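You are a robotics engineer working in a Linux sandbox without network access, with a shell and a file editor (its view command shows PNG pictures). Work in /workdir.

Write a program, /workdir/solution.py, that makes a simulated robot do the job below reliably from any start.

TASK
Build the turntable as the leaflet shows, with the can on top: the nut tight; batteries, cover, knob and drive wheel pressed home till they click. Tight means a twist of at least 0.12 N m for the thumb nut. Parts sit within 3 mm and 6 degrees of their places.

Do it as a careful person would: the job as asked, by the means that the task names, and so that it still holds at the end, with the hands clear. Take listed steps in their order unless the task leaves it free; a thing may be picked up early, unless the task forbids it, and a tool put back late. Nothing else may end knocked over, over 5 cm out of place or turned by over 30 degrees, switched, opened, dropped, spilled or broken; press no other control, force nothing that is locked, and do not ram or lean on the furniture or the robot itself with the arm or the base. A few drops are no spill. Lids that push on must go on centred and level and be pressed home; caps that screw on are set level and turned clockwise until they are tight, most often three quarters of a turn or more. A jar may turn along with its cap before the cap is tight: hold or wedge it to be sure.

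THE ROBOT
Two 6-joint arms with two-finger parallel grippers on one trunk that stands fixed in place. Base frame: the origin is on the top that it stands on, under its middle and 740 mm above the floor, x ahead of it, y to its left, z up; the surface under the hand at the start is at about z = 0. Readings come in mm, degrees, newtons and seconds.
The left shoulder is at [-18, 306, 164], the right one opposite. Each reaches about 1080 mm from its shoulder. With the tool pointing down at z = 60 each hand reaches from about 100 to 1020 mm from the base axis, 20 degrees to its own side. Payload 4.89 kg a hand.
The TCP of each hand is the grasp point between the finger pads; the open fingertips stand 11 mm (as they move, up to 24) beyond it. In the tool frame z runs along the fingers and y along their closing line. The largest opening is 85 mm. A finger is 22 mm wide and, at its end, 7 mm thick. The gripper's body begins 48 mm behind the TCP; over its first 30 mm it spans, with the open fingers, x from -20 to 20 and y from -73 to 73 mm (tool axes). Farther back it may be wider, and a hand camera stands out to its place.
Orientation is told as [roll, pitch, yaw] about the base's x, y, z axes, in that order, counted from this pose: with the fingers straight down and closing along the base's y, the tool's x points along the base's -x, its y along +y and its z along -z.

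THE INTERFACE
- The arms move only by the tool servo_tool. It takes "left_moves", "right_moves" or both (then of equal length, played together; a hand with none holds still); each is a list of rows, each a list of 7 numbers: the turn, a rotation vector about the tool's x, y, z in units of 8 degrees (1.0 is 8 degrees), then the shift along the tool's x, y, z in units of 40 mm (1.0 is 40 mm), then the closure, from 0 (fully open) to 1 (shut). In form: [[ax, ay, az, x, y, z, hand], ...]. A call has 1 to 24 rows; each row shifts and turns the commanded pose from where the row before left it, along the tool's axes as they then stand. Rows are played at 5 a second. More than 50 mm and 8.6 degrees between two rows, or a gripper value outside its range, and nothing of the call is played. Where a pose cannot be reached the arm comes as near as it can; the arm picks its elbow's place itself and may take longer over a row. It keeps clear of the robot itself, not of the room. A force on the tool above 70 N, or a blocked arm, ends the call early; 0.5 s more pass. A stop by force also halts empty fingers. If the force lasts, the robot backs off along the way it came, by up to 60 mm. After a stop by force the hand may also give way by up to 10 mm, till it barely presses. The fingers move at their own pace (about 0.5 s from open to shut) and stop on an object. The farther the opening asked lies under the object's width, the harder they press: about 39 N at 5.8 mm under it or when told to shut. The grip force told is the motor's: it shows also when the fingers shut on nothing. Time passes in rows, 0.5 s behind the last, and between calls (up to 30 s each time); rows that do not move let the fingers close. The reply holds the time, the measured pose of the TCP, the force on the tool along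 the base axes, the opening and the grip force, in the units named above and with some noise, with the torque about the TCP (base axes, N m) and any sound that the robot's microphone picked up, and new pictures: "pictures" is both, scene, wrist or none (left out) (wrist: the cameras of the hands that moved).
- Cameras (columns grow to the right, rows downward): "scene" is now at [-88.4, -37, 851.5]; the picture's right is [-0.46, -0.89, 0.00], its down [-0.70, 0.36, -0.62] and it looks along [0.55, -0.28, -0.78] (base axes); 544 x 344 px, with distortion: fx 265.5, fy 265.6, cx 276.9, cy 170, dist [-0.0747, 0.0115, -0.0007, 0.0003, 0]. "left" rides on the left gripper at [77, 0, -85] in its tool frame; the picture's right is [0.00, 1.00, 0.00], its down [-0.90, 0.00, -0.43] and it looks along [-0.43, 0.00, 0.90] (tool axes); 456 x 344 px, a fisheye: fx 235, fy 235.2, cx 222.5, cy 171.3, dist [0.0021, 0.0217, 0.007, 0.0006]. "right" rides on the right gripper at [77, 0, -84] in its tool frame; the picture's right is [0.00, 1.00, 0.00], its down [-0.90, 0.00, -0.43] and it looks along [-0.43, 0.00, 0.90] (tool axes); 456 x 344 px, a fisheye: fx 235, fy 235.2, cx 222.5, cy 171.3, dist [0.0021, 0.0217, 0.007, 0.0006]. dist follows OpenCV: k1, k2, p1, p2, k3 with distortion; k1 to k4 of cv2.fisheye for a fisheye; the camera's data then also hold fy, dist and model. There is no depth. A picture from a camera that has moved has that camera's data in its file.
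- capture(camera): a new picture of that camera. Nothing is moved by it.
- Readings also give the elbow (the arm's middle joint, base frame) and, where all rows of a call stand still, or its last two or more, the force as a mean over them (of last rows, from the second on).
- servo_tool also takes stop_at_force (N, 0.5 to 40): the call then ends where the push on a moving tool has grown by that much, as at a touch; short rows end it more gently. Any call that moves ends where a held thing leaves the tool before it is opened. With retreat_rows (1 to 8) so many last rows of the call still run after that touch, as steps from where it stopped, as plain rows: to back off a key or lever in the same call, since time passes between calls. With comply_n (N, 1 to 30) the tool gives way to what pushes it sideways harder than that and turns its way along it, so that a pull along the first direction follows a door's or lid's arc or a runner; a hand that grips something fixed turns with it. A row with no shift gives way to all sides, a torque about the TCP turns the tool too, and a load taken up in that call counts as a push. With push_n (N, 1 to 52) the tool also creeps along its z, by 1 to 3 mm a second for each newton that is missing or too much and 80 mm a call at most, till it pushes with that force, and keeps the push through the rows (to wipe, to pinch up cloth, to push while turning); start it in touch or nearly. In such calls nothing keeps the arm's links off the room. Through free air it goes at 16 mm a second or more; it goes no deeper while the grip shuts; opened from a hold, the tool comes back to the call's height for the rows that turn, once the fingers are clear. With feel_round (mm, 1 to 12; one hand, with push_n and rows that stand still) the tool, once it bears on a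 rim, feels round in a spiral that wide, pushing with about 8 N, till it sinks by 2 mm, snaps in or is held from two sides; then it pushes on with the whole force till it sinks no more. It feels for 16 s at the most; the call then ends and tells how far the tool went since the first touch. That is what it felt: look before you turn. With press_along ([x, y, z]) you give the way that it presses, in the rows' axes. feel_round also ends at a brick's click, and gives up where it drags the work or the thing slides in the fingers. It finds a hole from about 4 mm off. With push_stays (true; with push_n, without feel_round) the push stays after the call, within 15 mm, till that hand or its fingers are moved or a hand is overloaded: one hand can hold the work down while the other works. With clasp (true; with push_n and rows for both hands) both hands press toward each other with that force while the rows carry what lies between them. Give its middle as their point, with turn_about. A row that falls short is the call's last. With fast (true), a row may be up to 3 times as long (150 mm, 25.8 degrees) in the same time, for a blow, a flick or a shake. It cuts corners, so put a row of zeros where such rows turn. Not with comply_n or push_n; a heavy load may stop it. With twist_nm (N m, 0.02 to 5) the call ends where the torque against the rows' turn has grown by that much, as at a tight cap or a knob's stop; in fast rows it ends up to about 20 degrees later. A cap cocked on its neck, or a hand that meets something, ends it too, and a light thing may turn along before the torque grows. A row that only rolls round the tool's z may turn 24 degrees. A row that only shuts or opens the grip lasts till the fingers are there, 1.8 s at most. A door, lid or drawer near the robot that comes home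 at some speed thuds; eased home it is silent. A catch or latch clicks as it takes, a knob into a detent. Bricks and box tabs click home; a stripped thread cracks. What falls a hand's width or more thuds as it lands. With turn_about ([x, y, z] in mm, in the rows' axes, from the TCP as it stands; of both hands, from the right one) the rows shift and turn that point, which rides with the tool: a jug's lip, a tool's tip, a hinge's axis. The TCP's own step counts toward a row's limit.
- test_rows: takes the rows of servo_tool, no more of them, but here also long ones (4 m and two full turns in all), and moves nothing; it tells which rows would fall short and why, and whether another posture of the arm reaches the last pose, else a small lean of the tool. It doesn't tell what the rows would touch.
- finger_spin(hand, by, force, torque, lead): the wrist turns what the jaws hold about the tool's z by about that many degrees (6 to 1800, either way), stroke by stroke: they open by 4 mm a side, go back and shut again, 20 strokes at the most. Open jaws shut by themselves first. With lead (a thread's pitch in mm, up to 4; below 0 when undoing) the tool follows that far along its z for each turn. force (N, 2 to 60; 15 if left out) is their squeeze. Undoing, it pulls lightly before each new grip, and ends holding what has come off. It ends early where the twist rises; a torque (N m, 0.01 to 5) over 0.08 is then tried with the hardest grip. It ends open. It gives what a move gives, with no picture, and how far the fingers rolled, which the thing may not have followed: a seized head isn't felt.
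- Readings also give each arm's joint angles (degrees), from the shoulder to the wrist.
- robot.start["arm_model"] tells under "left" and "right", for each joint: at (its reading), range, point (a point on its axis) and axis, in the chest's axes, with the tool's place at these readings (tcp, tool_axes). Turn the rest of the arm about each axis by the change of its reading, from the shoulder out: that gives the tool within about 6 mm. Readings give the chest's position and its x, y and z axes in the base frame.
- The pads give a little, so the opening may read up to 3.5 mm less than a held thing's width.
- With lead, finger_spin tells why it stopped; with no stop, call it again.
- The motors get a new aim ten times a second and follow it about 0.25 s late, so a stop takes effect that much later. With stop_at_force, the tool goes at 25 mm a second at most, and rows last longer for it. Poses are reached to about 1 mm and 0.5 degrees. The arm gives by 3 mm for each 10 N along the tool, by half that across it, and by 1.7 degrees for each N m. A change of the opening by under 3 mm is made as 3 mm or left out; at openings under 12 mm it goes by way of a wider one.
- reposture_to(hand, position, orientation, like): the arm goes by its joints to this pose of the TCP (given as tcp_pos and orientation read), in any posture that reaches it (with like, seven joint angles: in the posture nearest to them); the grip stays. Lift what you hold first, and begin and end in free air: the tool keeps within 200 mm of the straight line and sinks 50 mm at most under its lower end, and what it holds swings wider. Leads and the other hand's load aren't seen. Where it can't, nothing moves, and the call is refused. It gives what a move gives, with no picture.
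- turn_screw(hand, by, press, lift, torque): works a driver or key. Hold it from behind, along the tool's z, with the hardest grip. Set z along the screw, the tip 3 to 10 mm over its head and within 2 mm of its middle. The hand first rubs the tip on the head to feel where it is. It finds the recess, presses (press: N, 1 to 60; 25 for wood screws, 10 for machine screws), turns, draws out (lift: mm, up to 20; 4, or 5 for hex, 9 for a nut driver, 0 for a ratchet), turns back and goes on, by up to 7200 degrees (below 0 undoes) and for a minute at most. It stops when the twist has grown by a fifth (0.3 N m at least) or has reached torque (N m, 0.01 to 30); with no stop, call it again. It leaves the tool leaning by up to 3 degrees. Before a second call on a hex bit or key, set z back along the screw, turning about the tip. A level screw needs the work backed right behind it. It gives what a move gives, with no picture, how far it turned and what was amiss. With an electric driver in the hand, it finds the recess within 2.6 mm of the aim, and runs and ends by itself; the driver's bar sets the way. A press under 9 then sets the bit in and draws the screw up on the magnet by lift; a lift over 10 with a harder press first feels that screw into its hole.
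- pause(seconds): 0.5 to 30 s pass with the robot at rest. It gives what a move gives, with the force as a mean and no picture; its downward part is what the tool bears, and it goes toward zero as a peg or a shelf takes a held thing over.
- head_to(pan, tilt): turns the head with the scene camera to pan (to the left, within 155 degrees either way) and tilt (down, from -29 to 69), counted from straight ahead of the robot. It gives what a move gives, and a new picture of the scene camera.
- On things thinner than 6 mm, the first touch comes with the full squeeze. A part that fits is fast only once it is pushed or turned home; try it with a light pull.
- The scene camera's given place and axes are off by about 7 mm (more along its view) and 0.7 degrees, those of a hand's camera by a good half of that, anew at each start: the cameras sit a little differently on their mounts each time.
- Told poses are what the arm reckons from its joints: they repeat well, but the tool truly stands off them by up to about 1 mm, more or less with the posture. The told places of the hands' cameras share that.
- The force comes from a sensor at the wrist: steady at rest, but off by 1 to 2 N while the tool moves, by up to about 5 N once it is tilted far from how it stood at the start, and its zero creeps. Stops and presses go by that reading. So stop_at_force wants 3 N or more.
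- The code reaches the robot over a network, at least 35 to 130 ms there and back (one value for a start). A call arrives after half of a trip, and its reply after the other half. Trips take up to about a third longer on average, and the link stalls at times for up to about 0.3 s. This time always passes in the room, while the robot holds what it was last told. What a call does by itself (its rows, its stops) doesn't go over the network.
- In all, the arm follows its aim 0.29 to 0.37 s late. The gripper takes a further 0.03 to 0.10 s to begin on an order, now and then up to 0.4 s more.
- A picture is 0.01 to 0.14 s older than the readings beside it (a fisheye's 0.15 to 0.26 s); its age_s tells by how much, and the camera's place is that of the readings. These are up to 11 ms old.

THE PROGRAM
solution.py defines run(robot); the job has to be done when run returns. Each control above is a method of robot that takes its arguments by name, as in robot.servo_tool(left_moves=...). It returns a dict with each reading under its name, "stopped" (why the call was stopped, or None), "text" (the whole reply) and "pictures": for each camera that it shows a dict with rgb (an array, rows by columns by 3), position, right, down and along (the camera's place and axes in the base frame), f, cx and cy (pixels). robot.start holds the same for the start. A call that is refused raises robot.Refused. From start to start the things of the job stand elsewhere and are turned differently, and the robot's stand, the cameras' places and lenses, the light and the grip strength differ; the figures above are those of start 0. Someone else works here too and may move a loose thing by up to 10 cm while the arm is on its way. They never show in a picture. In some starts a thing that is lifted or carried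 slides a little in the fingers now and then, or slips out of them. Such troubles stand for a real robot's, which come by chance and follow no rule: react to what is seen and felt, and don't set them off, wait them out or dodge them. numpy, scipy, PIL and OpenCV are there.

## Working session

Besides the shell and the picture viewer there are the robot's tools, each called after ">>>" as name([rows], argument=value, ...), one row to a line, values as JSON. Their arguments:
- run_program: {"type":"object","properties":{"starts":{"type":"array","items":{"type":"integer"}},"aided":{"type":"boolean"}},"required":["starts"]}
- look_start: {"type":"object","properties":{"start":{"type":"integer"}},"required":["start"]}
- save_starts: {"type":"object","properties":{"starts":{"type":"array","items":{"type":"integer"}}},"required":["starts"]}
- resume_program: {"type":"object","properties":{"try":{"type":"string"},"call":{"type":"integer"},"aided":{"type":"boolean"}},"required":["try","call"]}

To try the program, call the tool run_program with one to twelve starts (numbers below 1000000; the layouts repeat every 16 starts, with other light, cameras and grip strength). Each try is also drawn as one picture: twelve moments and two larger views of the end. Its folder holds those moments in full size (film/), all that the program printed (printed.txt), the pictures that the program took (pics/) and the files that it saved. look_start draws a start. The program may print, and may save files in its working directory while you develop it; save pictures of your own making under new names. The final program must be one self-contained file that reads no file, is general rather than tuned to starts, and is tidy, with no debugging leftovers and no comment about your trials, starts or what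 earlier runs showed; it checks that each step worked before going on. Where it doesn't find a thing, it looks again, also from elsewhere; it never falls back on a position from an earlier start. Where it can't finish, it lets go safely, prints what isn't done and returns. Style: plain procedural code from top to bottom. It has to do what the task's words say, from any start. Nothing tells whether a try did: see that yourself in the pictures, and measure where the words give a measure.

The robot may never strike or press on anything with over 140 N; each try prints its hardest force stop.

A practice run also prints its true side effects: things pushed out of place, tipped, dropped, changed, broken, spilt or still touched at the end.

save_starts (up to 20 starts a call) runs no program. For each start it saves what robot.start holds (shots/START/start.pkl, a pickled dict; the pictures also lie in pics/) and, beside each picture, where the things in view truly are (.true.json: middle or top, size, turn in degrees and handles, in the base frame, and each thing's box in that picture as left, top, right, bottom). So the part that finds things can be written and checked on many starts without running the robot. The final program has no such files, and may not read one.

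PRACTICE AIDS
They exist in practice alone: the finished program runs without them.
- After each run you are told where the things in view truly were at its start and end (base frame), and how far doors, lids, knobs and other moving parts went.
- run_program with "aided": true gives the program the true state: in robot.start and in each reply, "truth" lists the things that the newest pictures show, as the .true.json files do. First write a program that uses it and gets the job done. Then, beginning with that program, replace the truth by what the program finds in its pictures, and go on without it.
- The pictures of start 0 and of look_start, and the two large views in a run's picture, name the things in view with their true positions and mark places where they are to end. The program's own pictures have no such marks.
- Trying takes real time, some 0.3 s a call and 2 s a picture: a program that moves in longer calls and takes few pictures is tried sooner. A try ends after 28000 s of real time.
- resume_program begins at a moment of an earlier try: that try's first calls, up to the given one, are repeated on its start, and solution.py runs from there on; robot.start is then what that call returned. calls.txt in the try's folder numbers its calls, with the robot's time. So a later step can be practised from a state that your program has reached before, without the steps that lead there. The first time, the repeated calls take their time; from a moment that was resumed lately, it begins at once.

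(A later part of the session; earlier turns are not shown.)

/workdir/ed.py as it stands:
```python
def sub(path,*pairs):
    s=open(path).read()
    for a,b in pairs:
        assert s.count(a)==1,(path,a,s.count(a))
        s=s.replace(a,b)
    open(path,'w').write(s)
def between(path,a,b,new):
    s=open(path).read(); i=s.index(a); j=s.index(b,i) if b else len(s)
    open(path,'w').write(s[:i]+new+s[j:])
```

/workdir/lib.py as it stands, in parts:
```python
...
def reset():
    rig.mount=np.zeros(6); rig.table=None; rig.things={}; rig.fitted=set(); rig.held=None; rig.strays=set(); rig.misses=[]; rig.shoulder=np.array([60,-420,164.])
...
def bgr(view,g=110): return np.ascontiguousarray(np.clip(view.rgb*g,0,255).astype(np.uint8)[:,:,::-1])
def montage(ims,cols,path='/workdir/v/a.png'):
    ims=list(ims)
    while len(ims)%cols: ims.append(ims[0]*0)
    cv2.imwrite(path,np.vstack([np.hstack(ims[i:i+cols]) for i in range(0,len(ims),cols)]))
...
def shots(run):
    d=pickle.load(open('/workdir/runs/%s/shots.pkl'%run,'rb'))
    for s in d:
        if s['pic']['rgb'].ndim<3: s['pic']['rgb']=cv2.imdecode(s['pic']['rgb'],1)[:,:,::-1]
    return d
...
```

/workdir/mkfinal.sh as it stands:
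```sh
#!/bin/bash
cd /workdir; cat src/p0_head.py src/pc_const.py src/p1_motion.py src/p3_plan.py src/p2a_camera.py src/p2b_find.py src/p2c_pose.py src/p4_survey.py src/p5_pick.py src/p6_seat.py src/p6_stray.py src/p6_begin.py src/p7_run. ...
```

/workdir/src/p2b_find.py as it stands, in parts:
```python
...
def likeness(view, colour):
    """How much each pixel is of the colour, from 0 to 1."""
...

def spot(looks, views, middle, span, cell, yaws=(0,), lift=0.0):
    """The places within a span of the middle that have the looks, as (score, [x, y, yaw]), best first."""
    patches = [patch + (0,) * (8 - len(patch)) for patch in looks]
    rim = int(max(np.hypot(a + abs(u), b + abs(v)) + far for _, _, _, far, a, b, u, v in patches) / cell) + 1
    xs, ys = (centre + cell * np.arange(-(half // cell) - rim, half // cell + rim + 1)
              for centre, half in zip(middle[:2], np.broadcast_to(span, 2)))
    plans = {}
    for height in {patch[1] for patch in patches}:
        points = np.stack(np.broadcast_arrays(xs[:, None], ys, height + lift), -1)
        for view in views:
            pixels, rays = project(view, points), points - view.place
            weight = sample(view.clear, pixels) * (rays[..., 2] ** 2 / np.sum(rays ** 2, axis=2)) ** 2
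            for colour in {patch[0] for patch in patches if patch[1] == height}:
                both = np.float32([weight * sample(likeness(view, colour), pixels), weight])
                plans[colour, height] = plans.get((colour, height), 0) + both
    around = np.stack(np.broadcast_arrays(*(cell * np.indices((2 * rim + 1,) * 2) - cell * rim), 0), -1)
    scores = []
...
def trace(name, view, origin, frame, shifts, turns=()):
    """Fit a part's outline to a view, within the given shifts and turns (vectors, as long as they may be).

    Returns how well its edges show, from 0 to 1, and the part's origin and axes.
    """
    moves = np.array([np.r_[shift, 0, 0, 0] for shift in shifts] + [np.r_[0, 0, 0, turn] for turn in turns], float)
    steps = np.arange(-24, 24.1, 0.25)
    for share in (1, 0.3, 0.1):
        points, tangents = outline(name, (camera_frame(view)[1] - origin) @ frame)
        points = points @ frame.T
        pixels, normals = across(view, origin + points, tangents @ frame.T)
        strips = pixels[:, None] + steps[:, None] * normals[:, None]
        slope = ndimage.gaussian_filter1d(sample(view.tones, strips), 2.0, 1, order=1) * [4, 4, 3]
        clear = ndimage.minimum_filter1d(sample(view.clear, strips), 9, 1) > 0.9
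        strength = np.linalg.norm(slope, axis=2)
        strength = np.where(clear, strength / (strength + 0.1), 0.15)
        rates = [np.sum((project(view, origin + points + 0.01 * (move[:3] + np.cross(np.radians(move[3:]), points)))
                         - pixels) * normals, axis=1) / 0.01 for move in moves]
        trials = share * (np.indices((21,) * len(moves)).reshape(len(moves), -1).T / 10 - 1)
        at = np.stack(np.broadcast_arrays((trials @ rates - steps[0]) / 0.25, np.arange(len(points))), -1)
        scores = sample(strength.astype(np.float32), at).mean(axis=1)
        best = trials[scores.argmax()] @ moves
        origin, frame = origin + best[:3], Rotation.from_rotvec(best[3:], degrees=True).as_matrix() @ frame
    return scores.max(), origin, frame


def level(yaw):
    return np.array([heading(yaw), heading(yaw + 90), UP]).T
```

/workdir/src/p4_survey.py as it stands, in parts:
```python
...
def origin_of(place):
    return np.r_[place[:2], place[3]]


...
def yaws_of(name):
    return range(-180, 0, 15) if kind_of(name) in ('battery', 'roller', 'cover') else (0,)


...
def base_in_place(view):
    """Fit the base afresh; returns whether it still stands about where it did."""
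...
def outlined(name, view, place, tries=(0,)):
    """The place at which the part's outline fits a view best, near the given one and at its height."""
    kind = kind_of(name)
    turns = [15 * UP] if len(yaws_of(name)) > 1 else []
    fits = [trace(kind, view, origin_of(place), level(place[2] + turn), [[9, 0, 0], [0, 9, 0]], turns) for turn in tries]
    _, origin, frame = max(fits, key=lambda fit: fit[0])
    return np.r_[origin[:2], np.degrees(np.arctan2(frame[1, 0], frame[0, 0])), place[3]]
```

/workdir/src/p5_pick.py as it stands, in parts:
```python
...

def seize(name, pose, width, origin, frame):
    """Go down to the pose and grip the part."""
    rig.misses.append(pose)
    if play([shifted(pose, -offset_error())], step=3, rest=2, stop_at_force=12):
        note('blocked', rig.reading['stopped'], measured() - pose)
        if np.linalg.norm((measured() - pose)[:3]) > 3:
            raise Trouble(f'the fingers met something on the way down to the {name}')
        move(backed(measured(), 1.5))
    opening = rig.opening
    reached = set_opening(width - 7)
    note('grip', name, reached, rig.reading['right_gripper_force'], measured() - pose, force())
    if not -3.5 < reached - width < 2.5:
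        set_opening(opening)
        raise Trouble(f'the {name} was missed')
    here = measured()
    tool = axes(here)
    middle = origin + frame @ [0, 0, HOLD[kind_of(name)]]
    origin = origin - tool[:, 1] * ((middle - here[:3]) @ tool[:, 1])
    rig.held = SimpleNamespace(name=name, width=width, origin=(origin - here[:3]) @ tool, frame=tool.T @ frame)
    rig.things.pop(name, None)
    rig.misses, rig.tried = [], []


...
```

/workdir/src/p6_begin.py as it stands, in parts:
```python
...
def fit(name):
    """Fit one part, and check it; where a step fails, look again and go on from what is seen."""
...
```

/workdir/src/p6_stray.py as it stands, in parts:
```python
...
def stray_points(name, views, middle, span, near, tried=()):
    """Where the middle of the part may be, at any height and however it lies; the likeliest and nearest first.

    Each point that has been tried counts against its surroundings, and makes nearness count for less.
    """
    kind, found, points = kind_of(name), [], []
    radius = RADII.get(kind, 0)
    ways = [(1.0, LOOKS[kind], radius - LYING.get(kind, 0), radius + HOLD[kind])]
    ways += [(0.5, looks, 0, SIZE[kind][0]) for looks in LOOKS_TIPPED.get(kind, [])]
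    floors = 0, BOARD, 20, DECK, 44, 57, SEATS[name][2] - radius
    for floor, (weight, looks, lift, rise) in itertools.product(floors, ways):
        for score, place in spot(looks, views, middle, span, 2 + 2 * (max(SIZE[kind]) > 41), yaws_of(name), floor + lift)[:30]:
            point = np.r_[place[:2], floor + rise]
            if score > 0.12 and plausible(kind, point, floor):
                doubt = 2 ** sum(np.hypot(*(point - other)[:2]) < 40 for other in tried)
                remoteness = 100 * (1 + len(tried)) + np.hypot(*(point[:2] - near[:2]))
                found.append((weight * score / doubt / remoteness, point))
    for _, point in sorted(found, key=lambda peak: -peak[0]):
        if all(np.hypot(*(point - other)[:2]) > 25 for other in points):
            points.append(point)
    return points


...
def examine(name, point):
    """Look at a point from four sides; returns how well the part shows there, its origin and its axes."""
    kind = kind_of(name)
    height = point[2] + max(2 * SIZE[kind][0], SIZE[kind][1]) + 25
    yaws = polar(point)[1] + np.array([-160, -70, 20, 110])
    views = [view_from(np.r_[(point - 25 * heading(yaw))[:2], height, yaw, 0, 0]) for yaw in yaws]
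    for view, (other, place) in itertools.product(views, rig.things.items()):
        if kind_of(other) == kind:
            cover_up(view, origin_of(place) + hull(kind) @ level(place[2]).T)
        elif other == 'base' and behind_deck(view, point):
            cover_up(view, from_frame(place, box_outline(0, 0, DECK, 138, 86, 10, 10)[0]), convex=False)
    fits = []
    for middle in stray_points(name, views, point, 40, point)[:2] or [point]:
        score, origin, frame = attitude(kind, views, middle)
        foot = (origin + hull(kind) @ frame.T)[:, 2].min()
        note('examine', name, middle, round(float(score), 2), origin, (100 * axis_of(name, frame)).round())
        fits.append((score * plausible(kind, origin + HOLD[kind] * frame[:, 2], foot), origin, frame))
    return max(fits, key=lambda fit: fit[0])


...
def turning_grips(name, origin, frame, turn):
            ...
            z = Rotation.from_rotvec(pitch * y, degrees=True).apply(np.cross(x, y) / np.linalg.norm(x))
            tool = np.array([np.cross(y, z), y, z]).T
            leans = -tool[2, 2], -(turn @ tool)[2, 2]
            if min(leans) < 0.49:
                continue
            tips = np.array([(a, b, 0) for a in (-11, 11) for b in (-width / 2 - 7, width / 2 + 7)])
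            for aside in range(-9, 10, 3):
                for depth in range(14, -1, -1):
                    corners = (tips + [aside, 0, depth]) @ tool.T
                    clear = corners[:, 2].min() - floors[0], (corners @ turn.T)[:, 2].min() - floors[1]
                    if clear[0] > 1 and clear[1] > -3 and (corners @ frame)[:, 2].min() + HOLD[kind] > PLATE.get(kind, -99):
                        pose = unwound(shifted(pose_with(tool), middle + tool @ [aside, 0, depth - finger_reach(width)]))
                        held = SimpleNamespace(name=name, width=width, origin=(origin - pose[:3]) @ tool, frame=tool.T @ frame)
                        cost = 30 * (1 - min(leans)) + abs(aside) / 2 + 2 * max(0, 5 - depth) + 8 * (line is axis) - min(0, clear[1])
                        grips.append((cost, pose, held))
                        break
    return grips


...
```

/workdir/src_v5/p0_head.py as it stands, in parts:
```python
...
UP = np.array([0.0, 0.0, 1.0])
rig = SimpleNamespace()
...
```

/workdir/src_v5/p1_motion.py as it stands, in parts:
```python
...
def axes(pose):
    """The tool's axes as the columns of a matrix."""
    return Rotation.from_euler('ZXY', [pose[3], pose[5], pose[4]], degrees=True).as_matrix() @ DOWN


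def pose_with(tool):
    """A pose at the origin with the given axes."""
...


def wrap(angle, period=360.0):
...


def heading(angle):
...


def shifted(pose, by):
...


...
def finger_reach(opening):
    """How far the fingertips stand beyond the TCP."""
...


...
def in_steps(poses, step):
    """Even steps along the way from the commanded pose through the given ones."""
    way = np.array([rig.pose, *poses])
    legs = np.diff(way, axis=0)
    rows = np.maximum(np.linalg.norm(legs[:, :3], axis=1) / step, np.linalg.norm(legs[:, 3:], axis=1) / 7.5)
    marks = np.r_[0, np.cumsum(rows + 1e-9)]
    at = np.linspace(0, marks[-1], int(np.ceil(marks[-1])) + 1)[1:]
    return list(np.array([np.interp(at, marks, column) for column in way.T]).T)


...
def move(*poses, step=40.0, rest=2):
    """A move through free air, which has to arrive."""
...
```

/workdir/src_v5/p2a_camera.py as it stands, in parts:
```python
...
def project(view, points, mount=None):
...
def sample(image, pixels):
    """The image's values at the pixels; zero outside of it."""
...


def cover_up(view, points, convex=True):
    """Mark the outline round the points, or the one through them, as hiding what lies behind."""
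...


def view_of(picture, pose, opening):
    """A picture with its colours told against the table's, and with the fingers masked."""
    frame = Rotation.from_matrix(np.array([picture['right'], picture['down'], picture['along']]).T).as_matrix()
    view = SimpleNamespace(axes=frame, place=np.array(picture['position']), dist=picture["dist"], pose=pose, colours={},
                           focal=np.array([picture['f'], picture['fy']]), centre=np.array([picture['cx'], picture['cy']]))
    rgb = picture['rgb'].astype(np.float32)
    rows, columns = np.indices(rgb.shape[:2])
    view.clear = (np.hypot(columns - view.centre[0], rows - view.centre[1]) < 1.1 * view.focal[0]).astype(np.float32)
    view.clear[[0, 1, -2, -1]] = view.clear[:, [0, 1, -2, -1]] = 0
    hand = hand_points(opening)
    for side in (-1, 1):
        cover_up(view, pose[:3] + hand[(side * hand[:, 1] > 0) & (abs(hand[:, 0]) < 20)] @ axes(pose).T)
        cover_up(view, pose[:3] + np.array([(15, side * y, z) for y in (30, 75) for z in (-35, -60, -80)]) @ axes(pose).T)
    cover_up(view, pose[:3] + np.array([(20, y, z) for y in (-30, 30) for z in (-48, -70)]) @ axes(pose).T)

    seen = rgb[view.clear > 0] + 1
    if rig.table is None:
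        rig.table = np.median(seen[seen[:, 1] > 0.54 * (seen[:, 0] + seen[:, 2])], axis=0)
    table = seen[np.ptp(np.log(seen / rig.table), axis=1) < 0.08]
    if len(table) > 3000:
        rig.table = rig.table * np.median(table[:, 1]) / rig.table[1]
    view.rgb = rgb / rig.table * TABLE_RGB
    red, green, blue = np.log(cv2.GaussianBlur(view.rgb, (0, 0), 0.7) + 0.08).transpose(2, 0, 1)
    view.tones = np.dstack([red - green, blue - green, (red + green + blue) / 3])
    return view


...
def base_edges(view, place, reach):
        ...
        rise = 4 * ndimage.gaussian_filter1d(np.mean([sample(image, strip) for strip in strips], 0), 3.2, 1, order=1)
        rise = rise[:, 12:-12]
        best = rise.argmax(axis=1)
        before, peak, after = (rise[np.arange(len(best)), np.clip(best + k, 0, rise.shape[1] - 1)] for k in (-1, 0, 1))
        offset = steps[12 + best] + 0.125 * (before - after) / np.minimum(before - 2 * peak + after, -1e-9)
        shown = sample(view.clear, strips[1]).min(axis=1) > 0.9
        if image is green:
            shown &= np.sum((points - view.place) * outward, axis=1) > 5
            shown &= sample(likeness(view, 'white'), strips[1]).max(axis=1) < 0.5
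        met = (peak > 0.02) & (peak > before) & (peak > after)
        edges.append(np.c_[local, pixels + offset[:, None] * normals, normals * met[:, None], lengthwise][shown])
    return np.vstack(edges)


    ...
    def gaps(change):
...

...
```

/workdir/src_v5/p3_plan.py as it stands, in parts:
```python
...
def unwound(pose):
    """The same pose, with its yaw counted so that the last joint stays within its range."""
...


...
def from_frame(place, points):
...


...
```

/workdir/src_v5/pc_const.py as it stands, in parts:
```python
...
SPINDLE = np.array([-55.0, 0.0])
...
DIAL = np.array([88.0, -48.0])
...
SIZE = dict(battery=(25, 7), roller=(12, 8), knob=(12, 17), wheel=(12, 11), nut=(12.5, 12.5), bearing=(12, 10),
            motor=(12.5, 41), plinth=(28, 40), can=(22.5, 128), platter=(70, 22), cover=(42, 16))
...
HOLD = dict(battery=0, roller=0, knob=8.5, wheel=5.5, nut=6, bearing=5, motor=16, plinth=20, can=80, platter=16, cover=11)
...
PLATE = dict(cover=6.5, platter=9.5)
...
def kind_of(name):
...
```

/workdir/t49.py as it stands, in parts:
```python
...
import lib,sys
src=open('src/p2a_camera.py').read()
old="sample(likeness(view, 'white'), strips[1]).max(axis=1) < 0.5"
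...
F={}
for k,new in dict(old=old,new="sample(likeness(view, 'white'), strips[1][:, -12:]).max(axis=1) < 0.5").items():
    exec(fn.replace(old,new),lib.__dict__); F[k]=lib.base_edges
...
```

```bash
cd /workdir && python - <<'E'
from ed import *
sub('src/p2a_camera.py',("sample(likeness(view, 'white'), strips[1]).max(axis=1) < 0.5","sample(likeness(view, 'white'), strips[1][:, -12:]).max(axis=1) < 0.5"))
E
cat > t50.py <<'E'
from lib import *
import lib,sys
ims=[]
for a in sys.argv[1:]:
    run,i=a.split(':'); i=int(i); d=shots(run); reset(); view_of(d[0]['pic'],d[0]['pose'],d[0]['opening'])
    s=d[i]; rig.mount=s['mount']; v=view_of(s['pic'],s['pose'],s['opening']); rig.things=dict(s['things']); rig.fitted=set(s['fitted']); rig.held=s['held'] and SimpleNamespace(**s['held']); lib.measured=lambda: s['pose']
    E=[]; be=base_edges; lib.base_edges=lambda *a: (E.append(be(*a)),E[-1])[1]; base_in_place(v); e=E[-1]
    im=cv2.resize(bgr(v),None,fx=1.5,fy=1.5); P=project(v,from_frame(rig.things['base'],e[:,:3])); gap=((e[:,3:5]-P)*e[:,5:7]).sum(1)
    print(gap.round(1))
    for p,g,n in zip(P,gap,e[:,5:7]): cv2.circle(im,tuple((1.5*p).round().astype(int).tolist()),1,(255,0,0) if not n.any() else (0,255,0) if abs(g)<0.8 else (0,0,255),-1)
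    ims.append(im)
montage(ims,2)
E
python t50.py 039_start93:41 038_start68:25 039_start93:30 039_start67:33
```

```text
base 0.57 [ 8.94 -0.58  0.48]
[ 0.2  0.5  0.8 -0.2  0.5  0.6 -0.2  0.   1.1 -0.2  0.5  0.8 -0.1  0.3  1.1  1.3  1.7  1.4  1.3  1.   0.6]
base 0.67 [-0.82  3.05 -3.38]
[ 1.7  1.1  0.   1.3  0.9  1.3  0.1  0.2  1.6 -0.4 -1.4 -0.3  0.5  0.   0.2  0.   0.3 -0.4 -0.7 -0.1  0.2 -0.   0.3  0.1  0.5 -0.2 -0.  -0.   0.2 -0.3  0.1  0.  -0.3 -0.   0.3  0.1 -0.2 -0.   0.5
  0.1  0.4  0.   0.5  0.3  0.5  0.6 -0.1 -0.2 -0.1 -0.   0.  -0.1  0.4  0.2 -0.3 -0.1  0.1  0.1 -0.1  0.1 -0.1 -0.2 -0.6 -0.6 -0.4 -0.3  0.2  0.1  0.  -0.2]
base 0.64 [ 0.21 12.93 -3.32]
[ 1.2  1.1  1.6  1.5  1.4  0.   1.   0.9  1.6  0.8  0.4  0.8  0.7  0.5 -0.1  0.4 -0.   0.4 -0.6 -0.1  0.8  0.2  0.9  0.2 -0.6  0.1 -0.2 -0.6  0.4 -0.   0.   0.6  0.2  0.2  0.2  0.6 -0.7 -0.4  0.1
 -0.4 -0.5  0.1  0.5  0.2  0.2  0.8  0.4 -0.1 -0.1 -0.1 -0.2 -1.2  0.2  0.1  0.8  0.3 -0.4 -0.3 -0.3  0.4  0.2  0.2  0.3  0.6  0.1  0.1 -0.5  0.1 -0.7 -0.  -0.1  0.3 -0.1  0.7  0.   0.2  0.2]
base 0.55 [-8.72 -9.13 -1.58]
[ 1.4  1.   0.9  0.9  0.8  0.8  0.7  0.9  1.   0.3  0.7  0.8  0.1  0.3  0.6  0.2 -0.1 -0.1  0.1  0.2  0.3 -0.  -0.  -0.1  0.4 -0.4  0.1 -0.4 -0.5  0.   0.   0.2  0.1  0.2 -0.2 -0.1  0.3  0.4  0.2
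 -0.2 -0.5 -0.3 -0.   0.7 -0.8 -0.2  0.1  0.4  0.1  0.1  0.2 -0.1  0.2 -0.5  0.1 -0.  -0.4  0.1  0.2  0.4  0.3  0.2  0.5 -0.2]
```

View /workdir/v/a.png

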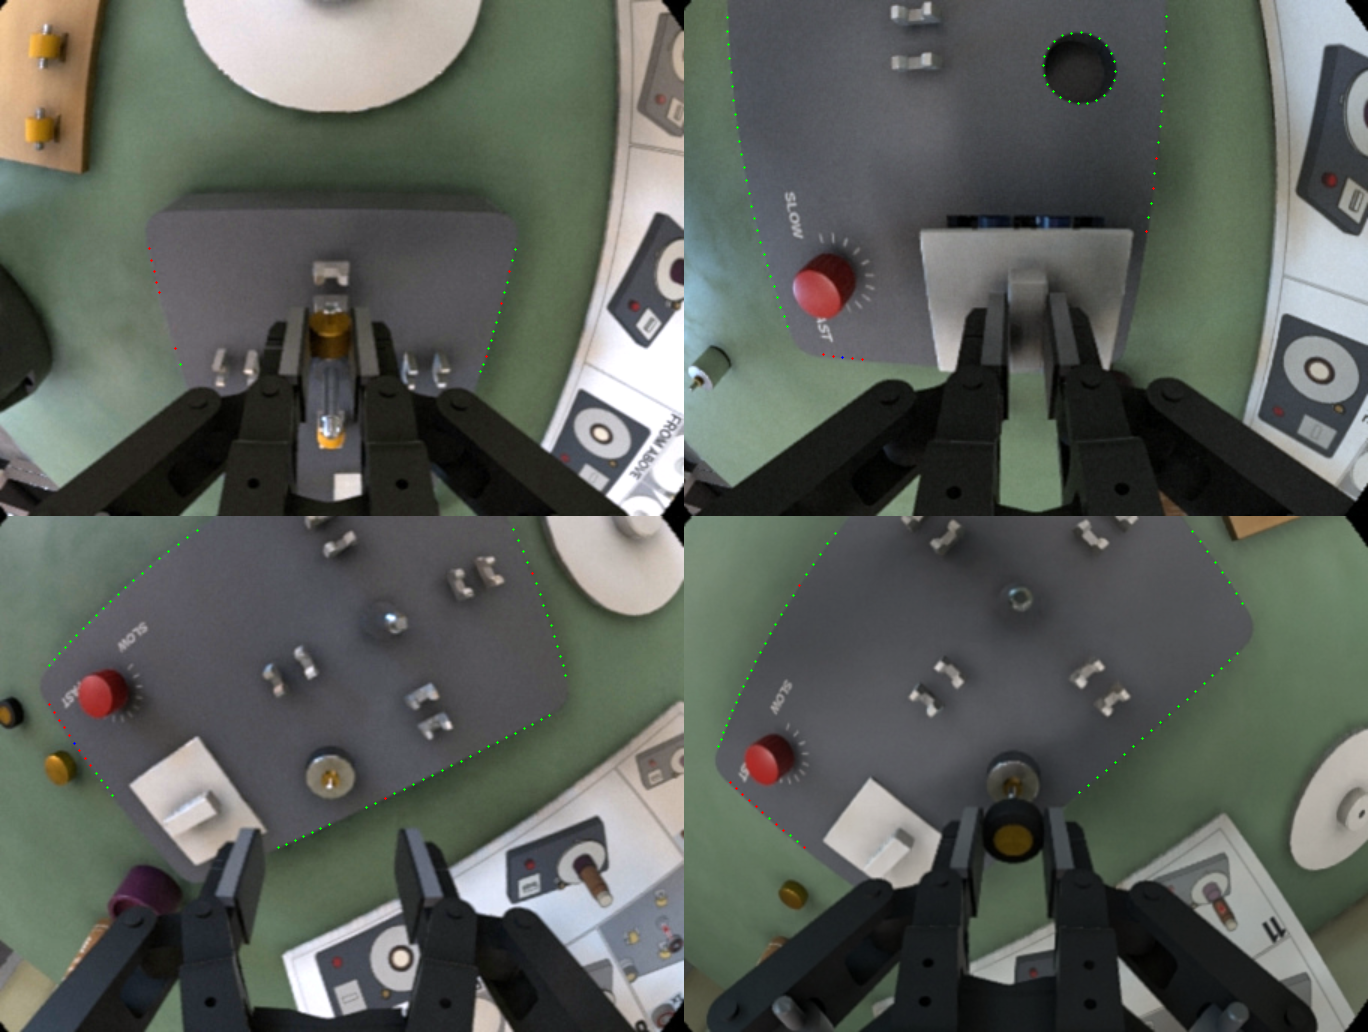

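```bash
cd /workdir && ./mkfinal.sh && cat > lint.py <<'E'
import ast,re,builtins
src=open('solution.py').read(); tree=ast.parse(src)
loads={n.id for n in ast.walk(tree) if isinstance(n,ast.Name) and isinstance(n.ctx,ast.Load)}
top=set()
for n in tree.body:
    names=[n.name] if isinstance(n,(ast.FunctionDef,ast.ClassDef)) else [x.id for t in n.targets for x in ast.walk(t) if isinstance(x,ast.Name)] if isinstance(n,ast.Assign) else [(a.asname or a.name) for a in n.names] if isinstance(n,(ast.Import,ast.ImportFrom)) else []
    for x in names:
        if x in top: print('twice',x)
        top.add(x)
        if x not in loads: print('unused',x)
for f in tree.body:
    if isinstance(f,ast.FunctionDef):
        st={n.id for n in ast.walk(f) if isinstance(n,ast.Name) and isinstance(n.ctx,ast.Store)}|{a.arg for a in ast.walk(f) if isinstance(a,ast.arg)}|{g.name for g in ast.walk(f) if isinstance(g,ast.FunctionDef) and g is not f}
        ld={n.id for n in ast.walk(f) if isinstance(n,ast.Name) and isinstance(n.ctx,ast.Load)}
        if st-ld-{'_'}: print(f.name,'unused',st-ld-{'_'})
        if ld-st-top-set(dir(builtins)): print(f.name,'UNDEFINED',ld-st-top-set(dir(builtins)))
        if st&top: print(f.name,'shadows',st&top)
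print(sorted(set(re.findall(r'rig\.(\w+)',src))))
L=src.split('\n'); print('long',sum(len(l)>120 for l in L),max(map(len,L)))
for i,l in enumerate(L):
    if len(l)>124: print(i+1,len(l),l.strip()[:70])
E
python lint.py; grep -n -i -E "start|trial|earlier|debug|open\(" solution.py
```

```text
 1551  9841 74243 solution.py
unused run
in_steps shadows {'column'}
spot shadows {'lift'}
trace shadows {'move'}
outlined shadows {'fit'}
stray_points shadows {'lift'}
examine shadows {'fit'}
search shadows {'fit'}
turning_grips shadows {'corners'}
fit UNDEFINED {'trouble'}
run UNDEFINED {'trouble'}
['clicked', 'faults', 'fitted', 'held', 'misses', 'mount', 'opening', 'pose', 'reading', 'robot', 'shoulder', 'strays', 'table', 'things', 'tried', 'trust', 'views']
long 15 133
230 129 margin = min(np.hypot(fold @ heading(swing), fold[2]) - 157, np.hypot(
614 128 like, weight = (cv2.filter2D(plan, -1, kernel / kernel.sum())[rim:-rim
879 131 rig.things['base'] = min(ways, key=lambda way: sample(likeness(view, '
1250 127 for score, place in spot(looks, views, middle, span, 2 + 2 * (max(SIZE
1401 127 held = SimpleNamespace(name=name, width=width, origin=(origin - pose[:
1402 133 cost = 30 * (1 - min(leans)) + abs(aside) / 2 + 2 * max(0, 5 - depth) 
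202:def park_left_arm(start):
204:    x, y, z = start['left_tcp_pos']
205:    frame = Rotation.from_euler('xyz', start['left_orientation'], degrees=True).as_matrix() @ DOWN
582:    if colour.startswith('not '):
671:        trials = share * (np.indices((21,) * len(moves)).reshape(len(moves), -1).T / 10 - 1)
672:        at = np.stack(np.broadcast_arrays((trials @ rates - steps[0]) / 0.25, np.arange(len(points))), -1)
674:        best = trials[scores.argmax()] @ moves
1211:    colours = [patch for patch in LOOKS[kind] if not patch[0].startswith(('not', 'table'))]
1529:    start = robot.start
1530:    rig.robot, rig.reading, rig.clicked = robot, start, False
1534:    rig.shoulder = np.array(start['arm_model']['right']['point'][0]) + start['chest position']
1535:    park_left_arm(start)
```

```bash
cd /workdir && grep -n -E '^.{121,}$' src/p*.py | grep -v 'note('
```

```text
src/p2a_camera.py:38:                           focal=np.array([picture['f'], picture['fy']]), centre=np.array([picture['cx'], picture['cy']]))
src/p2a_camera.py:46:        cover_up(view, pose[:3] + np.array([(15, side * y, z) for y in (30, 75) for z in (-35, -60, -80)]) @ axes(pose).T)
src/p2b_find.py:76:            like, weight = (cv2.filter2D(plan, -1, kernel / kernel.sum())[rim:-rim, rim:-rim] for plan in plans[colour, height])
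src/p2c_pose.py:72:    """Above zero if a view shows that a battery's nub, grey in the blue end face, is where the axis points; else below."""
src/p3_plan.py:21:    margin = min(np.hypot(fold @ heading(swing), fold[2]) - 157, np.hypot(*wrist[:2]) - 196, gaps[:4].min() - 143, gaps[4] - 103)
src/p4_survey.py:90:        rig.things['base'] = min(ways, key=lambda way: sample(likeness(view, 'grey'), project(view, from_frame(way, well))).mean())
src/p4_survey.py:177:    fits = [trace(kind, view, origin_of(place), level(place[2] + turn), [[9, 0, 0], [0, 9, 0]], turns) for turn in tries]
src/p5_pick.py:17:    missed = any(np.linalg.norm((pose - miss)[:3]) < 20 and abs(wrap(pose[3] - miss[3], 180)) < 25 for miss in rig.misses)
src/p6_stray.py:36:        for score, place in spot(looks, views, middle, span, 2 + 2 * (max(SIZE[kind]) > 41), yaws_of(name), floor + lift)[:30]:
src/p6_stray.py:186:                    if clear[0] > 1 and clear[1] > -3 and (corners @ frame)[:, 2].min() + HOLD[kind] > PLATE.get(kind, -99):
src/p6_stray.py:187:                        pose = unwound(shifted(pose_with(tool), middle + tool @ [aside, 0, depth - finger_reach(width)]))
src/p6_stray.py:188:                        held = SimpleNamespace(name=name, width=width, origin=(origin - pose[:3]) @ tool, frame=tool.T @ frame)
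src/p6_stray.py:189:                        cost = 30 * (1 - min(leans)) + abs(aside) / 2 + 2 * max(0, 5 - depth) + 8 * (line is axis) - min(0, clear[1])
src/pc_const.py:17:FITTINGS = [(SPINDLE, 7, 80), (DIAL, 6, 44)] + [(SPINDLE + way, 12, 45) for way in ((50, 0), (-50, 0), (0, 50), (0, -50))]
src/pc_const.py:37:HOLD = dict(battery=0, roller=0, knob=8.5, wheel=5.5, nut=6, bearing=5, motor=16, plinth=20, can=80, platter=16, cover=11)
```

```bash
cd /workdir && cp -r src src_v6 && cat > /tmp/e.py <<'E'
from ed import *
sub('src/p1_motion.py',("np.interp(at, marks, column) for column in way.T","np.interp(at, marks, values) for values in way.T"))
sub('src/p2a_camera.py',
('''    view = SimpleNamespace(axes=frame, place=np.array(picture['position']), dist=picture["dist"], pose=pose, colours={},
                           focal=np.array([picture['f'], picture['fy']]), centre=np.array([picture['cx'], picture['cy']]))
''','''    view = SimpleNamespace(axes=frame, place=np.array(picture['position']), dist=picture['dist'], pose=pose, colours={})
    view.focal, view.centre = np.array([picture['f'], picture['fy']]), np.array([picture['cx'], picture['cy']])
'''),
('''        cover_up(view, pose[:3] + np.array([(15, side * y, z) for y in (30, 75) for z in (-35, -60, -80)]) @ axes(pose).T)
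''','''        linkage = np.array([(15, side * y, z) for y in (30, 75) for z in (-35, -60, -80)])
        cover_up(view, pose[:3] + linkage @ axes(pose).T)
'''))
sub('src/p2b_find.py',
("yaws=(0,), lift=0.0):","yaws=(0,), floor=0.0):"),("height + lift","height + floor"),
('''            like, weight = (cv2.filter2D(plan, -1, kernel / kernel.sum())[rim:-rim, rim:-rim] for plan in plans[colour, height])
''','''            like, weight = (cv2.filter2D(plan, -1, kernel / kernel.sum())[rim:-rim, rim:-rim]
                            for plan in plans[colour, height])
'''),
('''0.01 * (move[:3] + np.cross(np.radians(move[3:]), points)))
                         - pixels) * normals, axis=1) / 0.01 for move in moves]
        trials =''','''0.01 * (way[:3] + np.cross(np.radians(way[3:]), points)))
                         - pixels) * normals, axis=1) / 0.01 for way in moves]
        grid ='''),("(trials @ rates","(grid @ rates"),("best = trials[","best = grid["))
sub('src/p2c_pose.py',('''"""Above zero if a view shows that a battery's nub, grey in the blue end face, is where the axis points; else below."""''','''"""Above zero if a view shows a battery's nub, grey in the blue end face, where the axis points; else below."""'''))
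sub('src/p3_plan.py',('''    margin = min(np.hypot(fold @ heading(swing), fold[2]) - 157, np.hypot(*wrist[:2]) - 196, gaps[:4].min() - 143, gaps[4] - 103)
''','''    margin = min(np.hypot(fold @ heading(swing), fold[2]) - 157, np.hypot(*wrist[:2]) - 196,
                 gaps[:4].min() - 143, gaps[4] - 103)
'''))
sub('src/p4_survey.py',('''        rig.things['base'] = min(ways, key=lambda way: sample(likeness(view, 'grey'), project(view, from_frame(way, well))).mean())
''','''        grey = likeness(view, 'grey')
        rig.things['base'] = min(ways, key=lambda way: sample(grey, project(view, from_frame(way, well))).mean())
'''),
('''    turns = [15 * UP] if len(yaws_of(name)) > 1 else []
    fits = [trace(kind, view, origin_of(place), level(place[2] + turn), [[9, 0, 0], [0, 9, 0]], turns) for turn in tries]
    _, origin, frame = max(fits, key=lambda fit: fit[0])
''','''    shifts, turns = [[9, 0, 0], [0, 9, 0]], [15 * UP] if len(yaws_of(name)) > 1 else []
    fits = [trace(kind, view, origin_of(place), level(place[2] + turn), shifts, turns) for turn in tries]
    _, origin, frame = max(fits, key=lambda option: option[0])
'''))
sub('src/p5_pick.py',('''    missed = any(np.linalg.norm((pose - miss)[:3]) < 20 and abs(wrap(pose[3] - miss[3], 180)) < 25 for miss in rig.misses)
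''','''    missed = any(np.linalg.norm((pose - miss)[:3]) < 20 and abs(wrap(pose[3] - miss[3], 180)) < 25
                 for miss in rig.misses)
'''))
sub('src/p6_stray.py',
('''    for floor, (weight, looks, lift, rise) in itertools.product(floors, ways):
        for score, place in spot(looks, views, middle, span, 2 + 2 * (max(SIZE[kind]) > 41), yaws_of(name), floor + lift)[:30]:
''','''    cell = 4 if max(SIZE[kind]) > 41 else 2
    for floor, (weight, looks, offset, rise) in itertools.product(floors, ways):
        for score, place in spot(looks, views, middle, span, cell, yaws_of(name), floor + offset)[:30]:
'''),
("    return max(fits, key=lambda fit: fit[0])","    return max(fits, key=lambda option: option[0])"),
("frame = max(fits, key=lambda fit: fit[0])","frame = max(fits, key=lambda option: option[0])"))
between('src/p6_stray.py','''                    corners = (tips + [aside''','''    return grips''','''                    points = (tips + [aside, 0, depth]) @ tool.T
                    before, after = points[:, 2].min() - floors[0], (points @ turn.T)[:, 2].min() - floors[1]
                    if before > 1 and after > -3 and (points @ frame)[:, 2].min() + HOLD[kind] > PLATE.get(kind, -99):
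                        tcp = middle + tool @ [aside, 0, depth - finger_reach(width)]
                        pose = unwound(shifted(pose_with(tool), tcp))
                        cost = 30 * (1 - min(leans)) + abs(aside) / 2 + 2 * max(0, 5 - depth) - min(0, after)
                        grips.append((cost + 8 * (line is axis), pose, holding(name, pose, width, origin, frame)))
                        break
''')
sub('src/p5_pick.py',('''def seize(name''','''def holding(name, pose, width, origin, frame):
    """A part as the hand holds it at a pose: its width between the pads, and its origin and axes in the tool's."""
    return SimpleNamespace(name=name, width=width, origin=(origin - pose[:3]) @ axes(pose), frame=axes(pose).T @ frame)


def seize(name'''),
('''    tool = axes(here)
    middle = origin + frame @ [0, 0, HOLD[kind_of(name)]]
    origin = origin - tool[:, 1] * ((middle - here[:3]) @ tool[:, 1])
    rig.held = SimpleNamespace(name=name, width=width, origin=(origin - here[:3]) @ tool, frame=tool.T @ frame)
''','''    closing = axes(here)[:, 1]
    middle = origin + frame @ [0, 0, HOLD[kind_of(name)]]
    rig.held = holding(name, here, width, origin - closing * ((middle - here[:3]) @ closing), frame)
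'''))
sub('src/pc_const.py',
("FITTINGS = [(SPINDLE, 7, 80), (DIAL, 6, 44)] + [(SPINDLE + way, 12, 45) for way in ((50, 0), (-50, 0), (0, 50), (0, -50))]",
"""CRADLES = [(SPINDLE + way, 12, 45) for way in ((50, 0), (-50, 0), (0, 50), (0, -50))]
FITTINGS = [(SPINDLE, 7, 80), (DIAL, 6, 44), *CRADLES]"""),
("can=80, platter=16, cover=11)","can=80, platter=16,\n            cover=11)"))
E
PYTHONPATH=. python /tmp/e.py && ./mkfinal.sh && python lint.py && ./mk.sh exp/r1.py
```

```text
 1563  9882 74563 solution.py
unused run
fit UNDEFINED {'trouble'}
run UNDEFINED {'trouble'}
['clicked', 'faults', 'fitted', 'held', 'misses', 'mount', 'opening', 'pose', 'reading', 'robot', 'shoulder', 'strays', 'table', 'things', 'tried', 'trust', 'views']
long 0 120
```

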